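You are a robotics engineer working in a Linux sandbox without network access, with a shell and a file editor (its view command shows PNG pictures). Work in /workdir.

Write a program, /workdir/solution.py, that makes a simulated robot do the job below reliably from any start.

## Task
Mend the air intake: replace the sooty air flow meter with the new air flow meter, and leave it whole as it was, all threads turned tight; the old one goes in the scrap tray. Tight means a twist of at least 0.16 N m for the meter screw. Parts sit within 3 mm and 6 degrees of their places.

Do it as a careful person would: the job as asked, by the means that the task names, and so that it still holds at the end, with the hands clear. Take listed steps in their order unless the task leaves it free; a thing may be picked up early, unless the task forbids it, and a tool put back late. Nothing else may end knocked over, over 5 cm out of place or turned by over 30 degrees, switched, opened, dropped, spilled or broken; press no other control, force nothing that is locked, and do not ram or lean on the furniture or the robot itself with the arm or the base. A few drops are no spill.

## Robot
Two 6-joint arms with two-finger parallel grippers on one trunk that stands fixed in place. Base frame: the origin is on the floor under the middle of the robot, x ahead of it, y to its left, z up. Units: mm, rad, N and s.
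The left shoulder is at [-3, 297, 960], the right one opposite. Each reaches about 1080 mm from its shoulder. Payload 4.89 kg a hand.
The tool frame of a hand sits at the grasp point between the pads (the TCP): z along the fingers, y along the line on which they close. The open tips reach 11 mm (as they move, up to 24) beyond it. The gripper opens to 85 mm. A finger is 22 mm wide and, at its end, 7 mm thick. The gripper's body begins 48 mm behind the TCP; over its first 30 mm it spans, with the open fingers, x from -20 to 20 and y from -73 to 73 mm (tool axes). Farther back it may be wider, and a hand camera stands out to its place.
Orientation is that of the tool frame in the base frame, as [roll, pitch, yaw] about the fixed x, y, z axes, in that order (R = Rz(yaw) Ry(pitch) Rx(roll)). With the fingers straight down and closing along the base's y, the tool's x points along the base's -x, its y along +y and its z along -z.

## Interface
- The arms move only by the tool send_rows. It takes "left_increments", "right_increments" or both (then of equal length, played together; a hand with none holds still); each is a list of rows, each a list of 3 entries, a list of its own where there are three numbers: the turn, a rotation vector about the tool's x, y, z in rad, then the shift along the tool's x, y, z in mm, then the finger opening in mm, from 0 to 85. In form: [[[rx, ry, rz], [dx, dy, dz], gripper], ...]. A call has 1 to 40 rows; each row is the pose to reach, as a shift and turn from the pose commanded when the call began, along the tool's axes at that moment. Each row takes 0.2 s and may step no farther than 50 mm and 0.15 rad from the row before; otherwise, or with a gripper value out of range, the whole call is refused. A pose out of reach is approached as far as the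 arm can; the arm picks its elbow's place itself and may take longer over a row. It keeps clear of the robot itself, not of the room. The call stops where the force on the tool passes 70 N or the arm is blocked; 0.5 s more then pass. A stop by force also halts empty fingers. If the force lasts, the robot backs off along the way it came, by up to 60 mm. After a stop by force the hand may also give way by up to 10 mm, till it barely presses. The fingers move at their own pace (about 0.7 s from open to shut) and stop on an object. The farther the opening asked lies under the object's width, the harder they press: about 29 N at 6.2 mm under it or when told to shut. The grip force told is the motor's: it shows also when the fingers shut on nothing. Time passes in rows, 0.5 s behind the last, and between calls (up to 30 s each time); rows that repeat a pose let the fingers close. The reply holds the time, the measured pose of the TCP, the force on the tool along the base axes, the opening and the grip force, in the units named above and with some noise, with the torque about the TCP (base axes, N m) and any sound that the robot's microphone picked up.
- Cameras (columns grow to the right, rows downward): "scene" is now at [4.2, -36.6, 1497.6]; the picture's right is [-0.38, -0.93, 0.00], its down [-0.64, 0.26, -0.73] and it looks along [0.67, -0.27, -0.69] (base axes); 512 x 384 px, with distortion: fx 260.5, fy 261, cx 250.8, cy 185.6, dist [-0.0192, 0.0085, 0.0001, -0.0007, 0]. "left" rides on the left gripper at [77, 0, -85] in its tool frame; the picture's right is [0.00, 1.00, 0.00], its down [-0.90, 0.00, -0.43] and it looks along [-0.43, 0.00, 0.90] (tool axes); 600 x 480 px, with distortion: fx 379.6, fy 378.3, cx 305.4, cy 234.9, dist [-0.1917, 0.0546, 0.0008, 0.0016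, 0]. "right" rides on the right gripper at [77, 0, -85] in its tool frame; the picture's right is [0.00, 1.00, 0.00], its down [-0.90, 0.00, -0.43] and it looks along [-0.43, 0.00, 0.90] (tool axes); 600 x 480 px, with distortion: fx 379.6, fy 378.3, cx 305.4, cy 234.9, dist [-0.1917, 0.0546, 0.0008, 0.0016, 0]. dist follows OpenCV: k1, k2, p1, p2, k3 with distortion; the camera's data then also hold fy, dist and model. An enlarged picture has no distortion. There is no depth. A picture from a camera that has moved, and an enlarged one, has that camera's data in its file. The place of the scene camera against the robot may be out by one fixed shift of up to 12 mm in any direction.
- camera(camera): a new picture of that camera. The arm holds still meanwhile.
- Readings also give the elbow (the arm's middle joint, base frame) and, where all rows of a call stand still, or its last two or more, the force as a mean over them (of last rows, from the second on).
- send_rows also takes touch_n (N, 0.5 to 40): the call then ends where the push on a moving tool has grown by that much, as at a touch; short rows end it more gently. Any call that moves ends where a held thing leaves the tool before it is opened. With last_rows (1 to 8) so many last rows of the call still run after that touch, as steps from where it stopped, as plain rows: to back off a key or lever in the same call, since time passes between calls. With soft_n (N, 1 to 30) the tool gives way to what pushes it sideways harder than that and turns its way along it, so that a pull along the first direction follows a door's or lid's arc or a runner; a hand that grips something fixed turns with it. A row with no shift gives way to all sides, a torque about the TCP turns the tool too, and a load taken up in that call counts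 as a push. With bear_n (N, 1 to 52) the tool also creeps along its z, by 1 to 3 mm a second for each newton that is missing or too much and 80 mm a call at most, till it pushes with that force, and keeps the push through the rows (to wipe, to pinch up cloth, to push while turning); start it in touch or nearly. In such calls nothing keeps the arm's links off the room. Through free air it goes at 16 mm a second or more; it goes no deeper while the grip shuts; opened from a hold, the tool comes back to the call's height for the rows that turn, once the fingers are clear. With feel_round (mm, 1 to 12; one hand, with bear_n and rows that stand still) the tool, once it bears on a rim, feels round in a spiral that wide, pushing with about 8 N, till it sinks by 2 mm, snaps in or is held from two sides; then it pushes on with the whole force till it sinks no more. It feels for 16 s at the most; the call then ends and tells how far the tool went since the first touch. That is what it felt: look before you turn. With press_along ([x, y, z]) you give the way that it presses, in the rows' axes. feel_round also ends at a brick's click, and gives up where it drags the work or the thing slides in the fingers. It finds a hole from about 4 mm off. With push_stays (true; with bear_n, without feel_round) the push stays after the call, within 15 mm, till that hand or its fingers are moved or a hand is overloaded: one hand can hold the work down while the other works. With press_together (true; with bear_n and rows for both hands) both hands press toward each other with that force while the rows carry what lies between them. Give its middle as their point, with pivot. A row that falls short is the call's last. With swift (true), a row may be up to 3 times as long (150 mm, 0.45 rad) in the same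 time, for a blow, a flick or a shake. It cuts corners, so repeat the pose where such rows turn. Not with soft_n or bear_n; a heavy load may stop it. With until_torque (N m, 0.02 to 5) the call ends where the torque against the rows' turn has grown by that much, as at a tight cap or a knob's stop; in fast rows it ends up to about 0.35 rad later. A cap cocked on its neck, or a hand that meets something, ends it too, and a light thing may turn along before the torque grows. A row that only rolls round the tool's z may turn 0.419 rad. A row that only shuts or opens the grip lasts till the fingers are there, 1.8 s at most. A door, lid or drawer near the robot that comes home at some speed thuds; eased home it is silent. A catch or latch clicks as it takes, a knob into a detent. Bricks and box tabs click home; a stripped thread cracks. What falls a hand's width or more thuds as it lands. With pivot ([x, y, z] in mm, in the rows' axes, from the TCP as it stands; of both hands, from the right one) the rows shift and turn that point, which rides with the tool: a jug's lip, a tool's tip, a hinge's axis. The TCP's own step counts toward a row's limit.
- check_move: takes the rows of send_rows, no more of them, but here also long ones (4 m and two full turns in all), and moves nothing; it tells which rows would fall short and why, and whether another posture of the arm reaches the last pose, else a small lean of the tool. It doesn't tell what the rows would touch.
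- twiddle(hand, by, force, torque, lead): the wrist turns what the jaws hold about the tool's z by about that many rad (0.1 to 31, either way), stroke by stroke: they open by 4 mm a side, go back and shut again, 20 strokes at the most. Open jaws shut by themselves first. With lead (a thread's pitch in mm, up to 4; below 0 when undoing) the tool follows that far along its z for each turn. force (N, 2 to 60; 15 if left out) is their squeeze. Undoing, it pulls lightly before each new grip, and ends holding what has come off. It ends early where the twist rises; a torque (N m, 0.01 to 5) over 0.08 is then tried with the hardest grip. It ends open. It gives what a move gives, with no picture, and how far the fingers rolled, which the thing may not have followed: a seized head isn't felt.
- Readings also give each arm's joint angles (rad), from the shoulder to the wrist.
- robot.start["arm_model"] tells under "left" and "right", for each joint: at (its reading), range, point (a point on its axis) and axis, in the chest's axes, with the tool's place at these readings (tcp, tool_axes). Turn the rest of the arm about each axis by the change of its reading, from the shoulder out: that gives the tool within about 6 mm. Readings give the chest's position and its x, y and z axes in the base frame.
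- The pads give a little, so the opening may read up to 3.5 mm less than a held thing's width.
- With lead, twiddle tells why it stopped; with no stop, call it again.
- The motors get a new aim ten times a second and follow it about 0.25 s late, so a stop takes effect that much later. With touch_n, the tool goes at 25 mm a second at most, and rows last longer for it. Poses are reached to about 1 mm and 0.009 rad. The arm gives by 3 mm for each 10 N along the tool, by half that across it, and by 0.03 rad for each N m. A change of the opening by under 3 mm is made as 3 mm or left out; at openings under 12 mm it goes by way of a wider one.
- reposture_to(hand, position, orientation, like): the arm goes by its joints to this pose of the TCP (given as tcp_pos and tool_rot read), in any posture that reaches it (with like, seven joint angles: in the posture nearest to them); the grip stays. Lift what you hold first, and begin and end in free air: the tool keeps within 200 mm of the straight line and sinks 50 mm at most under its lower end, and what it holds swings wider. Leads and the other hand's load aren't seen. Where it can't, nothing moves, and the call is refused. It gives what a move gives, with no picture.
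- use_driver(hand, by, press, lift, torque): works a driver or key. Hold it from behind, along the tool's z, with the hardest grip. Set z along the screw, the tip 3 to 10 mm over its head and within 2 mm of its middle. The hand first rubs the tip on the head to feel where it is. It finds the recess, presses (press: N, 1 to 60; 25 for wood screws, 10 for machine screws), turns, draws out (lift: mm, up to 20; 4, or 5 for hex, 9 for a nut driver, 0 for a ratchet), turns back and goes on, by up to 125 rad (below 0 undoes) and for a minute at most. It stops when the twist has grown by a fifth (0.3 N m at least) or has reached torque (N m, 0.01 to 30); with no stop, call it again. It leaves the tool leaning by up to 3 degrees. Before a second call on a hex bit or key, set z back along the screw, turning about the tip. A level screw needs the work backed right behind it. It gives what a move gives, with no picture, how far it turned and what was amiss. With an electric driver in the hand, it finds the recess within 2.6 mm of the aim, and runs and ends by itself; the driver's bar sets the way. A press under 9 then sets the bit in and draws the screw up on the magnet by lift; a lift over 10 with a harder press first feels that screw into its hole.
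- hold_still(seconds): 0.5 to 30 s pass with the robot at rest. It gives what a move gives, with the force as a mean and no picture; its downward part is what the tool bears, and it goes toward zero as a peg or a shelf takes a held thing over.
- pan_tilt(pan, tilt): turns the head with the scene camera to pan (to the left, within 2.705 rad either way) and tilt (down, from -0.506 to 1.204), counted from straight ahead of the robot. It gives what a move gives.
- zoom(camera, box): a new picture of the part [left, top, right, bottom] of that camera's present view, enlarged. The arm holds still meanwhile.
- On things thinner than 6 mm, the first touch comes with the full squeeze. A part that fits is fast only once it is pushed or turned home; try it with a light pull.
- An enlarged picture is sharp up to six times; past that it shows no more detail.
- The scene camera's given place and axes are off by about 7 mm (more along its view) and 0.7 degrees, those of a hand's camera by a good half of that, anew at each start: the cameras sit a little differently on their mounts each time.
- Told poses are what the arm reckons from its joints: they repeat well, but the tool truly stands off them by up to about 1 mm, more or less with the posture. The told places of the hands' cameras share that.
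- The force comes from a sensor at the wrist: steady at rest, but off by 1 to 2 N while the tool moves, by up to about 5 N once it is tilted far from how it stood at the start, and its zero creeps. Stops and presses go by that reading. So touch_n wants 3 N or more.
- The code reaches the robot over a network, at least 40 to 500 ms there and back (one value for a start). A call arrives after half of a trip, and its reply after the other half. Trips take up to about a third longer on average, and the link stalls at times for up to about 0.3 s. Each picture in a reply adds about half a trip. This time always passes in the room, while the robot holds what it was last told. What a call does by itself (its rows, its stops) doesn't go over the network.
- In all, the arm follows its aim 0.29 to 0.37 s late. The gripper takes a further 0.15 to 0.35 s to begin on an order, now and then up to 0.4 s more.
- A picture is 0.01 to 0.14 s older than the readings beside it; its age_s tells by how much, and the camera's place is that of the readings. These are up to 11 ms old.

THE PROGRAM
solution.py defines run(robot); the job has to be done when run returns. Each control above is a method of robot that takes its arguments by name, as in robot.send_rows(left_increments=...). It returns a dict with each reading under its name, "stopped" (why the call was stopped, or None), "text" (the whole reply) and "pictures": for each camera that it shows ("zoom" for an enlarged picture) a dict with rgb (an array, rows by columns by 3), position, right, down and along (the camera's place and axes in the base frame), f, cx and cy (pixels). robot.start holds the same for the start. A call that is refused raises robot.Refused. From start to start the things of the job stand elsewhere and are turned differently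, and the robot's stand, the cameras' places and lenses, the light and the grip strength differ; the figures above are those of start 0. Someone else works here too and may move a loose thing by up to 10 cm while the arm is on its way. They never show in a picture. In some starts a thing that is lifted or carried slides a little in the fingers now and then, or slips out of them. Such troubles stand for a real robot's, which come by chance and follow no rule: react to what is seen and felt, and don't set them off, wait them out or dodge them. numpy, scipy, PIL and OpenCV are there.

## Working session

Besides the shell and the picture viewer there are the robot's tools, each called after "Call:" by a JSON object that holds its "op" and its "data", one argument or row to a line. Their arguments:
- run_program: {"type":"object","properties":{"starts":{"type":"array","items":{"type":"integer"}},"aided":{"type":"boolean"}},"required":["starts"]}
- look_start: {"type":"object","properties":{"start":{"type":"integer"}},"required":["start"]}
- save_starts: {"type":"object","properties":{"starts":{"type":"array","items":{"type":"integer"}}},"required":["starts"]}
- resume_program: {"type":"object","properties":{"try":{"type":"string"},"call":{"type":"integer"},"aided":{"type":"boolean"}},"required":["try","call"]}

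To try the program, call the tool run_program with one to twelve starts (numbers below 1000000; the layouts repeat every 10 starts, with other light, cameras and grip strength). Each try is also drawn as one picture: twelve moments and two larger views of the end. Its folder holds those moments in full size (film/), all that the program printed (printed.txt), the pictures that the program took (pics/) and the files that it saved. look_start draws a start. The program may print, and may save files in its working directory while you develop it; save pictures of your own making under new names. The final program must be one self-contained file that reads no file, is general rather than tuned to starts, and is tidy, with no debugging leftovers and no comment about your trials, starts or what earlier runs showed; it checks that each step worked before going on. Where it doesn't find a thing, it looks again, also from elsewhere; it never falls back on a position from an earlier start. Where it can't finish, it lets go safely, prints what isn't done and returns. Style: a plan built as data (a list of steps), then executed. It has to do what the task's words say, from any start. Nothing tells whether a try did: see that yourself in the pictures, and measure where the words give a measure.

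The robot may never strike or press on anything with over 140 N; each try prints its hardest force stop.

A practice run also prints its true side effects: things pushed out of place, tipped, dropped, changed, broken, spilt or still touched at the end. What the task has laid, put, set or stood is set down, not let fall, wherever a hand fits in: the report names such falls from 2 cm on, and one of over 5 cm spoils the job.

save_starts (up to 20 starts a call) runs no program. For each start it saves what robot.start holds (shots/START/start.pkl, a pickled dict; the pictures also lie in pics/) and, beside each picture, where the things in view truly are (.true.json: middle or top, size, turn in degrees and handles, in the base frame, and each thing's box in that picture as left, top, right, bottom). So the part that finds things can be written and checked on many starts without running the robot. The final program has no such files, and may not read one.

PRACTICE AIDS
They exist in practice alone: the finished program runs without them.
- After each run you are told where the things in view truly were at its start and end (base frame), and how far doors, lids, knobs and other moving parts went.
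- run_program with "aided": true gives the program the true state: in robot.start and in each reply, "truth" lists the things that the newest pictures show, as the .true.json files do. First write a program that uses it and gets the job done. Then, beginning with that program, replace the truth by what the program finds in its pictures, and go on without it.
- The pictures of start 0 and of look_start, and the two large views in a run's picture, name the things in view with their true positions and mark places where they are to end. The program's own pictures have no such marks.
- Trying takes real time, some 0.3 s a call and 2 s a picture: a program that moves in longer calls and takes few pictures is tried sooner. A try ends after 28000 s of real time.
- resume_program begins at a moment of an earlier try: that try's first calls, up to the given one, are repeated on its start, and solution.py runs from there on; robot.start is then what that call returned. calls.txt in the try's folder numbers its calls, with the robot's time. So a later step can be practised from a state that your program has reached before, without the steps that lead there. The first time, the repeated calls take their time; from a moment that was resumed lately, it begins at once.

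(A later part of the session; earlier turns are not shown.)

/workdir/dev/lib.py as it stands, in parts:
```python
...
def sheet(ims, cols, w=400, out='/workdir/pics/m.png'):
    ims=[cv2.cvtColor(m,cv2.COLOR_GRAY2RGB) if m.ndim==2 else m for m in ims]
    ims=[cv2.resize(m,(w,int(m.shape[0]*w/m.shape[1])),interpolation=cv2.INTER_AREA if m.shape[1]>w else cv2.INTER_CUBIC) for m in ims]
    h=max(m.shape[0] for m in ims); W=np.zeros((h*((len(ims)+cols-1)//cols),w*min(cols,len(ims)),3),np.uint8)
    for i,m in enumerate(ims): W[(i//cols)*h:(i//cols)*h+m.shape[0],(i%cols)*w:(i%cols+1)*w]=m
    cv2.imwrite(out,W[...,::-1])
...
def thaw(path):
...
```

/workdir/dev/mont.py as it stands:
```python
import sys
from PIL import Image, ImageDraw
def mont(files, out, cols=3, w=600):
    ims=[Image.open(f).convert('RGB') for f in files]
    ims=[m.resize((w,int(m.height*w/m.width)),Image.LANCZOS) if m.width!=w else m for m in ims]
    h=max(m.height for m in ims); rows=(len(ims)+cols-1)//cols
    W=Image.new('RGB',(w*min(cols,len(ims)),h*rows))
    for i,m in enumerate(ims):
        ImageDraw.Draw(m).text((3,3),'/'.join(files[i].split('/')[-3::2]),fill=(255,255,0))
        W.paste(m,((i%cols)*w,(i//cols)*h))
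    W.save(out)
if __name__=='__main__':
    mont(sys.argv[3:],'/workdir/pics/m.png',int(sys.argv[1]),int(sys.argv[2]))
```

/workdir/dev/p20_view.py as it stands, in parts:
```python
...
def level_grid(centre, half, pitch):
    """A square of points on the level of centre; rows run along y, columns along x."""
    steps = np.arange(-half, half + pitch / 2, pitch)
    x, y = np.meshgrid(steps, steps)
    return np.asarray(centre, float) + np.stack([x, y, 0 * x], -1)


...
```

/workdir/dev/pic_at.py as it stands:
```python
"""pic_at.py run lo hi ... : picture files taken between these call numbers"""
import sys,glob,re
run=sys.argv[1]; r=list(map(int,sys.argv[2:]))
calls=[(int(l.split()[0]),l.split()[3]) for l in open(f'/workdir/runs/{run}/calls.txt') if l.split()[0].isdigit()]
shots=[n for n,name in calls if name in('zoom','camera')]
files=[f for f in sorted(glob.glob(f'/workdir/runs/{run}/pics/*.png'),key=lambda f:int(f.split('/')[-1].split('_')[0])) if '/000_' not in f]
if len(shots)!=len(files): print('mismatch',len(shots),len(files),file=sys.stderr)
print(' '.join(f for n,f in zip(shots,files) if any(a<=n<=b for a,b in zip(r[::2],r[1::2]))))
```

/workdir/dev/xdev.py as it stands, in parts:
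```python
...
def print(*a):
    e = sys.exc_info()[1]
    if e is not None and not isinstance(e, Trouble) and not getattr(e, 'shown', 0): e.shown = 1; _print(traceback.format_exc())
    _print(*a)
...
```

```bash
cd /workdir/dev; grep "==== 11" -A 40 ../runs/043_start86/printed.txt | grep -v check_move | cut -c1-200; echo; grep "==== 7" -A 60 ../runs/043_start88/printed.txt | grep -v check_move | cut -c1-200 | head -24
```

```text
[ 338  590.1] ==== 11 lay the old meter in the scrap tray
[ 341  593.9]   find_standing [tray] -> P([ 984.33 -486.2   741.61] y-10.1 t0.0)  
[ 342  593.9] tray_holds_meter [] -> False  
[ 342  593.9] choose_grasp  -> G(w28.0 z[ 0.    0.5  -0.87] y[1. 0. 0.])  
[ 345  603.3]   feel [P([ 806.89 -275.86  870.46] y45.2 t150.0), 6.00, 5.00] -> -0.59 r p=[ 807.5 -275.7  870.1] f=[ 1.5 -0.3 -0.8] m=[0.08 0.11 0.1 ] w=42.0 q5=2.31 
[ 346  605.5]   grip [0.00] -> 28.10 r p=[ 807.2 -275.5  870.4] f=[ 0.1  0.7 -0.9] m=[0.13 0.05 0.05] w=28.1 q5=2.31 
[ 346  605.5] take [old meter, G(w28.0 z[ 0.    0.5  -0.87] y[1. 0. 0.])] -> None  
[ 347  609.7]      SOUND: heard: pop
[ 347  609.7] feel [P([ 807.08 -275.74  955.38] y45.2 t150.0), 30.00, 5.00] -> -2.22 r p=[ 806.5 -276.1  957.6] f=[ 1.1  0.5 -1.7] m=[0.02 0.05 0.03] w=28.1 q5=2.31 
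[ 347  609.7] place_for_load  -> P([ 973.81 -485.7   768.53] y90.0 t68.3)  
[ 350  614.8] still_stands [tray] -> False  
[ 353  617.4] find_standing [tray] -> P([ 985.57 -486.01  741.61] y-10.3 t0.0)  
[ 353  617.4] place_for_load  -> P([ 975.05 -485.51  768.53] y90.0 t68.3)  
[ 355  619.0]    stop: stopped in row 3 (right hand): the held thing left the tool; the commanded pose is now the measured one
[ 355  619.0]    SOUND: heard: thud
lay the old meter in the scrap tray: the old meter slipped out of the fingers
[ 357  622.4]   grip [14.00] -> 14.00 r p=[ 961.9 -485.8  883.7] f=[ 0.8 -0.2 -0.8] m=[0.   0.03 0.03] w=14.0 q5=-0.20 
[ 357  622.4] recover [] -> None  
[ 360  624.1]   find_standing [tray] -> P([ 987.09 -486.63  741.61] y-10.3 t0.0)  
[ 361  624.1] tray_holds_meter [] -> True  
[ 373  632.8]   find_loose [old meter] -> P([1015.77 -499.25  760.29] y-165.6 t81.2)  cpu 2.9
[ 373  632.8]        shares [0.78, 0.52, 0.78, 0.51, 0.52, 0.78]
[ 373  632.8] find_near [old meter] -> P([1015.77 -499.25  760.29] y-165.6 t81.2)  cpu 2.9
[ 373  632.8]      shares [0.78, 0.52, 0.78, 0.51, 0.52, 0.78]
[ 373  632.8] choose_grasp RAISED the hand cannot get at the old meter
[ 373  632.8] nudge RAISED the hand can neither take nor push the old meter
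lay the old meter in the scrap tray: the hand can neither take nor push the old meter
[ 374  639.0] recover [] -> None  
[ 377  641.7]   find_standing [tray] -> P([ 987.27 -486.08  741.61] y-10.2 t0.0)  
[ 378  641.7] tray_holds_meter [] -> True  
[ 378  641.7] ==== 12 push the new meter home
[ 384  650.8] find_near [new meter] -> P([ 599.92 -134.84  791.61] y-164.0 t0.0)  
[ 384  650.8]      shares [0.78, 0.76]
[ 384  650.8] choose_grasp  -> G(w40.0 z[-0.  0. -1.] y[ 0. -1.  0.])  
[ 387  654.4]   still_there [new meter] -> True  
[ 387  654.4]        shares [0.89]
[ 388  657.7]   feel [P([ 601.85 -141.57  817.79] y-164.0 t180.0), 6.00, 5.00] -> 0.31 r p=[ 601.5 -141.4  818.1] f=[ 0.3 -1.1  0.1] m=[ 0.15  0.03 -0.01] w=54.0 q5=-0.03 
[ 389  659.7]   grip [0.00] -> 40.00 r p=[ 601.5 -141.4  818. ] f=[ 0.7 -1.3  0.6] m=[0.14 0.03 0.  ] w=40.0 q5=-0.03 
[ 389  659.7] take [new meter, G(w40.0 z[-0.  0. -1.] y[ 0. -1.  0.])] -> None  
[ 390  663.9] feel [P([ 601.7 -141.5  902.9] y-164.0 t180.0), 15.00, 5.00] -> -0.50 r p=[ 601.3 -141.4  903.4] f=[ 0.6 -0.6 -0.8] m=[ 0.08  0.09 -0.01] w=40.0 q5=-0.03 
[ 393  672.9] feel [P([ 818.2  -264.89  893.1 ] y-44.8 t180.0), 6.00, 2.00] -> -0.40 r p=[ 818.4 -265.   892.7] f=[ 0.8 -0.7  0.2] m=[0.1 0.1 0. ] w=40.0 q5=-2.33 

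[  99  159.7] ==== 7 undo the first screw
[ 106  170.7] find_near [driver] -> P([525.07 166.62 803.98] y58.1 t0.4)  
[ 106  170.7]      shares [0.82]
[ 106  170.7] choose_grasp  -> G(w27.0 z[ 0. -0. -1.] y[0.87 0.5  0.  ])  
[ 109  173.5]   still_there [driver] -> True  
[ 109  173.5]        shares [0.91]
[ 110  176.8]   feel [P([524.57 167.02 902.55] y178.1 t179.6), 6.00, 5.00] -> 0.05 r p=[524.1 167.1 902.6] f=[-0.1 -0.4  0.8] m=[ 0.06 -0.02 -0.01] w=40.7 q5=0.76 
[ 111  178.2]   grip [0.00] -> 27.30 r p=[524.1 167.  902.7] f=[-0.4 -0.1  1.6] m=[-0.14  0.   -0.02] w=27.3 q5=0.76 
[ 111  178.2] take [driver, G(w27.0 z[ 0. -0. -1.] y[0.87 0.5  0.  ])] -> None  
[ 112  179.9] grip [40.00] -> 39.90 l p=[525.  175.3 843.6] f=[ 3.3 -2.1  1.1] m=[ 0.27  0.18 -0.4 ] w=39.9 q5=-2.08 
[ 113  184.1] feel [P([524.36 167.03 987.59] y178.1 t179.6), 15.00, 5.00] -> 0.60 r p=[524.2 167.1 987. ] f=[-0.7 -0.2 -1.5] m=[ 0.02 -0.1  -0.02] w=27.3 q5=0.76 
[ 114  184.1] see_handle [] -> P([ 0.75  0.22 98.3 ] y120.0 t179.2)  
[ 117  187.0]   see_handle [] -> P([ 0.02  0.06 98.26] y119.9 t179.7)  
[ 118  187.0] inspect_driver [] -> [P([ 0.51  0.32 98.26] y119.9 t179.7), 0.99]  
[ 120  192.0]    stop: stopped in row 16 (right hand): the held thing left the tool; the commanded pose is now the measured one
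[ 120  192.0]    SOUND: heard: thud
undo the first screw: the driver slipped out of the fingers
[ 121  194.1]      SOUND: heard: thud
[ 122  195.6]   grip [14.00] -> 14.10 r p=[ 752.8 -187.6  971.2] f=[-0.4 -0.4 -0.1] m=[ 0.06 -0.05 -0.02] w=14.1 q5=2.01 
[ 122  195.6] recover [] -> None  
[ 137  212.0] find_loose [driver] -> P([861.65 101.6  754.25] y-162.1 t90.4)  cpu 2.4
[ 137  212.0]      shares [0.7, 0.7, 0.52, 0.44, 0.35, 0.44]
[ 137  212.0] choose_grasp RAISED the hand cannot get at the driver
undo the first screw: the hand cannot get at the driver
```

```bash
cd /workdir/dev; cat lib.py; cat p30_shape.py | sed -n 1,90p; python3 pic_at.py 043_start86 360 373; python3 pic_at.py 043_start88 125 137;  python3 pic_at.py 043_start80 96 106
```

```text
import glob
exec(''.join(open('/workdir/dev/'+f).read() for f in sorted(x.split('/')[-1] for x in glob.glob('/workdir/dev/p[0-9][0-9]_*.py'))))
import pickle, json, time
np.set_printoptions(suppress=True, precision=3, linewidth=160)
def loadpic(path):
    from PIL import Image
    d=json.load(open(path.replace('.png','.json'))); d['rgb']=np.array(Image.open(path).convert('RGB')); return d
def sheet(ims, cols, w=400, out='/workdir/pics/m.png'):
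    ims=[cv2.cvtColor(m,cv2.COLOR_GRAY2RGB) if m.ndim==2 else m for m in ims]
    ims=[cv2.resize(m,(w,int(m.shape[0]*w/m.shape[1])),interpolation=cv2.INTER_AREA if m.shape[1]>w else cv2.INTER_CUBIC) for m in ims]
    h=max(m.shape[0] for m in ims); W=np.zeros((h*((len(ims)+cols-1)//cols),w*min(cols,len(ims)),3),np.uint8)
    for i,m in enumerate(ims): W[(i//cols)*h:(i//cols)*h+m.shape[0],(i%cols)*w:(i%cols+1)*w]=m
    cv2.imwrite(out,W[...,::-1])
def draw(im, view, pts, col=(255,255,0), r=0):
    for q in view.project(np.asarray(pts).reshape(-1,3)):
        if np.all(np.abs(q)<5000): cv2.circle(im,(int(q[0]*8),int(q[1]*8)),max(6,r*8),col,-1 if r==0 else 1,cv2.LINE_AA,3)
def ring(c,r,n=60):
    a=np.linspace(0,2*np.pi,n); return np.asarray(c)+r*np.stack([np.cos(a),np.sin(a),0*a],-1)
def data(s): return pickle.load(open(f'/workdir/runs/014_start{s}/data.pkl','rb'))
def wire(im, view, parts, pose, col=(255,255,0)):
    for part in parts:
        h=cv2.convexHull(np.round(np.clip(view.project(pose(part)),-4000,4000)*8).astype(np.int32)); cv2.polylines(im,[h],True,col,1,cv2.LINE_AA,3)
class NoRobot:
    class Refused(Exception): pass
def thaw(path):
    refs = {}
    def dec(e):
        if e[0] == 'SPY': return NoRobot()
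        if e[0] == 'NT': return globals()[e[1]](*[dec(x) for x in e[2]])
        if e[0] == 'REF': return refs[e[1]]
        if e[0] == 'OBJ':
            o = refs[e[2]] = object.__new__(globals()[e[1]])
            for k, v in e[3].items(): o.__dict__[k] = dec(v)
            if e[1] == 'Room': o.__dict__.setdefault('failures', [])
            return o
        if e[0] == 'D': return {k: dec(v) for k, v in e[1].items()}
        if e[0] == 'L': return [dec(v) for v in e[1]]
        if e[0] == 'T': return tuple(dec(v) for v in e[1])
        return e[1]
    return dec(pickle.load(open('/workdir/runs/'+path,'rb'))[2])
Pose.__repr__ = lambda s: f"P({s.p} y{math.degrees(s.yaw):.1f} t{math.degrees(s.tilt):.1f})"
def handview(job, path, width=85.0):
    d=loadpic('/workdir/runs/'+path); eye=job.sight.eye
    v=View(d, eye.mount); v.load=[]
    if 'right' in path or 'wide' in d:
        tool=Pose(v.told_p, v.told_R) @ eye.in_tool.inverse(); v.hand=hand_parts(tool,width)[:2]
    else: v.hand=[]
    return v
def triples(path='/workdir/dev/triples.pkl'):
    for tag,V,things,P in pickle.load(open(path,'rb')):
        views=[]
        for d in V: v=object.__new__(View); v.__dict__.update(d); views.append(v)
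        room=Room()
        for k,(p,R) in things.items(): room.put(k,Pose(p,R),BENCH if k=='bench' else None)
        s=object.__new__(Sight); s.room=room
        yield tag,views,s,Pose(*P)


# ---------------------------------------------------------------- shapes and their outlines

def block(x, y, z, edge=0.0):
    """Corners of a box, given by its three ranges, with its edges rounded off."""
    corners = np.array([[a, b, c] for a in x for b in y for c in z], float)
    if not edge:
        return corners
    inward = np.sign(corners.mean(axis=0) - corners) * edge
    bevels = np.array([[0, 1, 1], [1, 0, 1], [1, 1, 0], [1, 0.3, 0.3], [0.3, 1, 0.3], [0.3, 0.3, 1]])
    return (corners[:, None] + inward[:, None] * bevels).reshape(-1, 3)


def lathe(profile, x=0.0, y=0.0, sides=24):
    """A round solid about an upright axis, from (radius, height) pairs."""
    a = np.linspace(0, 2 * math.pi, sides, endpoint=False)
    return np.vstack([np.c_[x + r * np.cos(a), y + r * np.sin(a), np.full(sides, z)] for r, z in profile])


def slab(corners, z):
    return np.array([[x, y, h] for x, y in corners for h in z], float)


class Solid:
    """Convex parts at a pose in the room."""

    def __init__(self, parts, pose):
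        self.pose, self.parts = pose, [pose(part) for part in parts]
        self.faces = [np.unique(ConvexHull(part).equations.round(4), axis=0) for part in self.parts]

    def distance(self, points):
        """How far points are outside, never overstated; below 0 inside."""
        return np.min([(points @ f[:, :3].T + f[:, 3]).max(axis=-1) for f in self.faces], axis=0)

    def hides(self, eye, points):
        hidden = np.zeros(points.shape[:-1], bool)
        for f in self.faces:
            rate = (points - eye) @ f[:, :3].T
            at = -(f[:, :3] @ eye + f[:, 3]) / np.where(rate == 0, 1e-9, rate)
            enter, leave = np.where(rate < 0, at, 0.0).max(axis=-1), np.where(rate >= 0, at, 1.0).min(axis=-1)
            hidden |= enter < np.minimum(leave, 0.995)
        return hidden


def skin(parts, gap):
    """Points spread over a model's corners and edges, about gap apart."""
    points = []
    for part in parts:
        for a, b in itertools.combinations(part[ConvexHull(part).vertices], 2):
            points.append(np.linspace(a, b, 2 + int(np.linalg.norm(a - b) / gap)))
    points = np.vstack(points)
    points = points[Solid(parts, Pose(np.zeros(3))).distance(points) > -0.8]
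    chosen, far = [], np.linalg.norm(points - points.mean(axis=0), axis=1)
    while far.max() > gap or not chosen:
        chosen.append(points[far.argmax()])
        far = np.minimum(far if len(chosen) > 1 else np.inf, np.linalg.norm(points - chosen[-1], axis=1))
    return np.array(chosen)


def paint(view, parts, shrink=1):
    """The mask that convex parts (in room coordinates) cover in a view, made smaller by shrink."""
    mask = np.zeros((int(view.size[1]) // shrink, int(view.size[0]) // shrink), np.uint8)
    for part in parts:
        part = part[(part - view.p) @ view.R[:, 2] > 10.0]
        if len(part):
            pixels = np.clip((view.project(part) + 0.5) / shrink - 0.5, -4000, 4000)
            cv2.fillConvexPoly(mask, cv2.convexHull(np.round(pixels * 8).astype(np.int32)), 1, shift=3)
    return mask


def outline(view, parts, pose, gap, ignored):
    """Points of the model that form its outline in a view, with their outward normals there."""
    placed = [pose(part) for part in parts]
    cover = paint(view, placed) | ignored
    points, normals = [np.zeros((0, 3))], [np.zeros((0, 2))]
    for world in placed:
        pixels = view.project(world)
        hull = cv2.convexHull(pixels.astype(np.float32), returnPoints=False)[:, 0]
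        hull = np.r_[hull, hull[0]]
        edges = np.diff(pixels[hull], axis=0)
        lengths = np.linalg.norm(edges, axis=1) + 1e-9
        ends = np.cumsum(lengths)
        along = np.arange(gap / 2, min(ends[-1], 6000.0), gap)
        k = np.searchsorted(ends, along)
        s = (1 - (ends[k] - along) / lengths[k])[:, None]
        points.append(world[hull[k]] * (1 - s) + world[hull[k + 1]] * s)
        normals.append(edges[k][:, ::-1] * [1, -1] / lengths[k][:, None])
    points, normals = np.vstack(points), np.vstack(normals)
    inside = view.shows(points, 5.0)
/workdir/runs/043_start86/pics/405_zoom.png /workdir/runs/043_start86/pics/406_zoom.png /workdir/runs/043_start86/pics/409_right.png /workdir/runs/043_start86/pics/412_zoom.png /workdir/runs/043_start86/pics/415_zoom.png /workdir/runs/043_start86/pics/418_zoom.png
/workdir/runs/043_start88/pics/149_right.png /workdir/runs/043_start88/pics/152_right.png /workdir/runs/043_start88/pics/156_zoom.png /workdir/runs/043_start88/pics/159_zoom.png /workdir/runs/043_start88/pics/162_zoom.png
/workdir/runs/043_start80/pics/116_right.png /workdir/runs/043_start80/pics/119_zoom.png /workdir/runs/043_start80/pics/123_zoom.png /workdir/runs/043_start80/pics/126_zoom.png
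```

```bash
cd /workdir/dev; R=/workdir/runs; python3 mont.py 3 420 $R/043_start86/pics/406_zoom.png $R/043_start86/pics/409_right.png $R/043_start86/pics/415_zoom.png $R/043_start88/pics/149_right.png $R/043_start88/pics/152_right.png $R/043_start88/pics/159_zoom.png $R/043_start80/pics/116_right.png $R/043_start80/pics/119_zoom.png $R/043_start80/pics/126_zoom.png; ls -la /workdir/pics/m.png
```

```text
-rw-r--r-- 1 agent agent 1598838 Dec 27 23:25 /workdir/pics/m.png
```

View /workdir/pics/m.png

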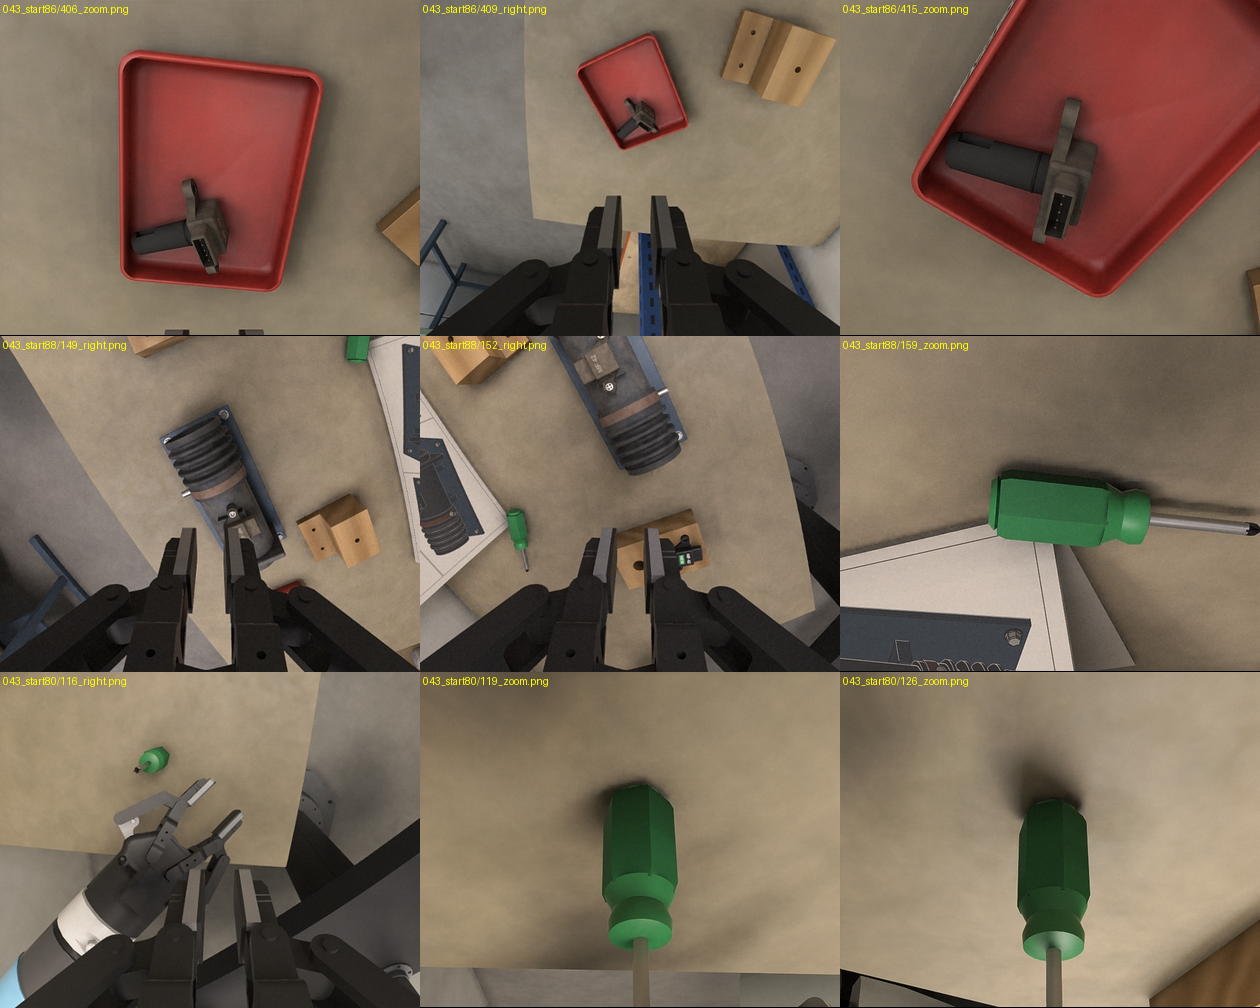

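```bash
cd /workdir/dev; cat > plan_view.py <<'E'
from lib import *
def plan_img(job, extra=()):
    im=np.full((700,700,3),255,np.uint8)
    def px(p): p=np.atleast_2d(p); return np.c_[(450-p[:,1])*0.55+30, (1400-p[:,0])*0.55].astype(np.int32)
    for q in px(job.sight.bare): cv2.circle(im,tuple(int(x) for x in q),2,(225,215,190),-1)
    g=level_grid(np.array([800,-100,740.]),800,10).reshape(-1,3); e=(g[:,:2]@job.sight.edges[:,:2].T+job.sight.edges[:,2]).max(1)
    for q in px(g[np.abs(e)<5]): cv2.circle(im,tuple(int(x) for x in q),1,(0,0,0),-1)
    for n,s in job.room.things.items():
        if n=='bench': continue
        for part in s.parts: cv2.polylines(im,[cv2.convexHull(px(part))],True,(200,0,0) if n!='left arm' else (0,0,200),1)
    if job.depot: cv2.circle(im,tuple(int(x) for x in px(job.depot.p)[0]),5,(0,150,0),-1)
    for p,c in extra: cv2.circle(im,tuple(int(x) for x in px(p)[0]),4,c,-1)
    return im
if __name__=='__main__':
    sheet([plan_img(thaw(f'043_start{s}/state6.pkl')) for s in range(80,90)],4,380)
    for s in range(80,90):
        j=thaw(f'043_start{s}/state6.pkl'); print(s,j.depot,(j.sight.edges@[*j.depot.p[:2],1]).max())
E
python3 plan_view.py
```

```text
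80 P([425.054  31.007 805.284] y-180.0 t0.0) -124.57489357647086
81 P([522.653 130.198 806.183] y-180.0 t0.0) -125.82296580859457
82 P([642.023 213.41  805.955] y-135.0 t0.0) -148.49242404917499
83 P([473.693 101.987 805.751] y-180.0 t0.0) -113.13708498984761
84 P([481.266  85.961 805.272] y-180.0 t0.0) -127.27922061357856
85 P([445.772  49.87  805.572] y-180.0 t0.0) -134.35028842544403
86 P([445.917  49.58  806.608] y-180.0 t0.0) -133.61890180577598
87 P([555.947 136.254 805.353] y-150.0 t0.0) -148.49242404917496
88 P([525.153 167.026 804.476] y-180.0 t0.0) -106.0660171779821
89 P([446.057  50.734 806.139] y-180.0 t0.0) -120.20815280171306
```

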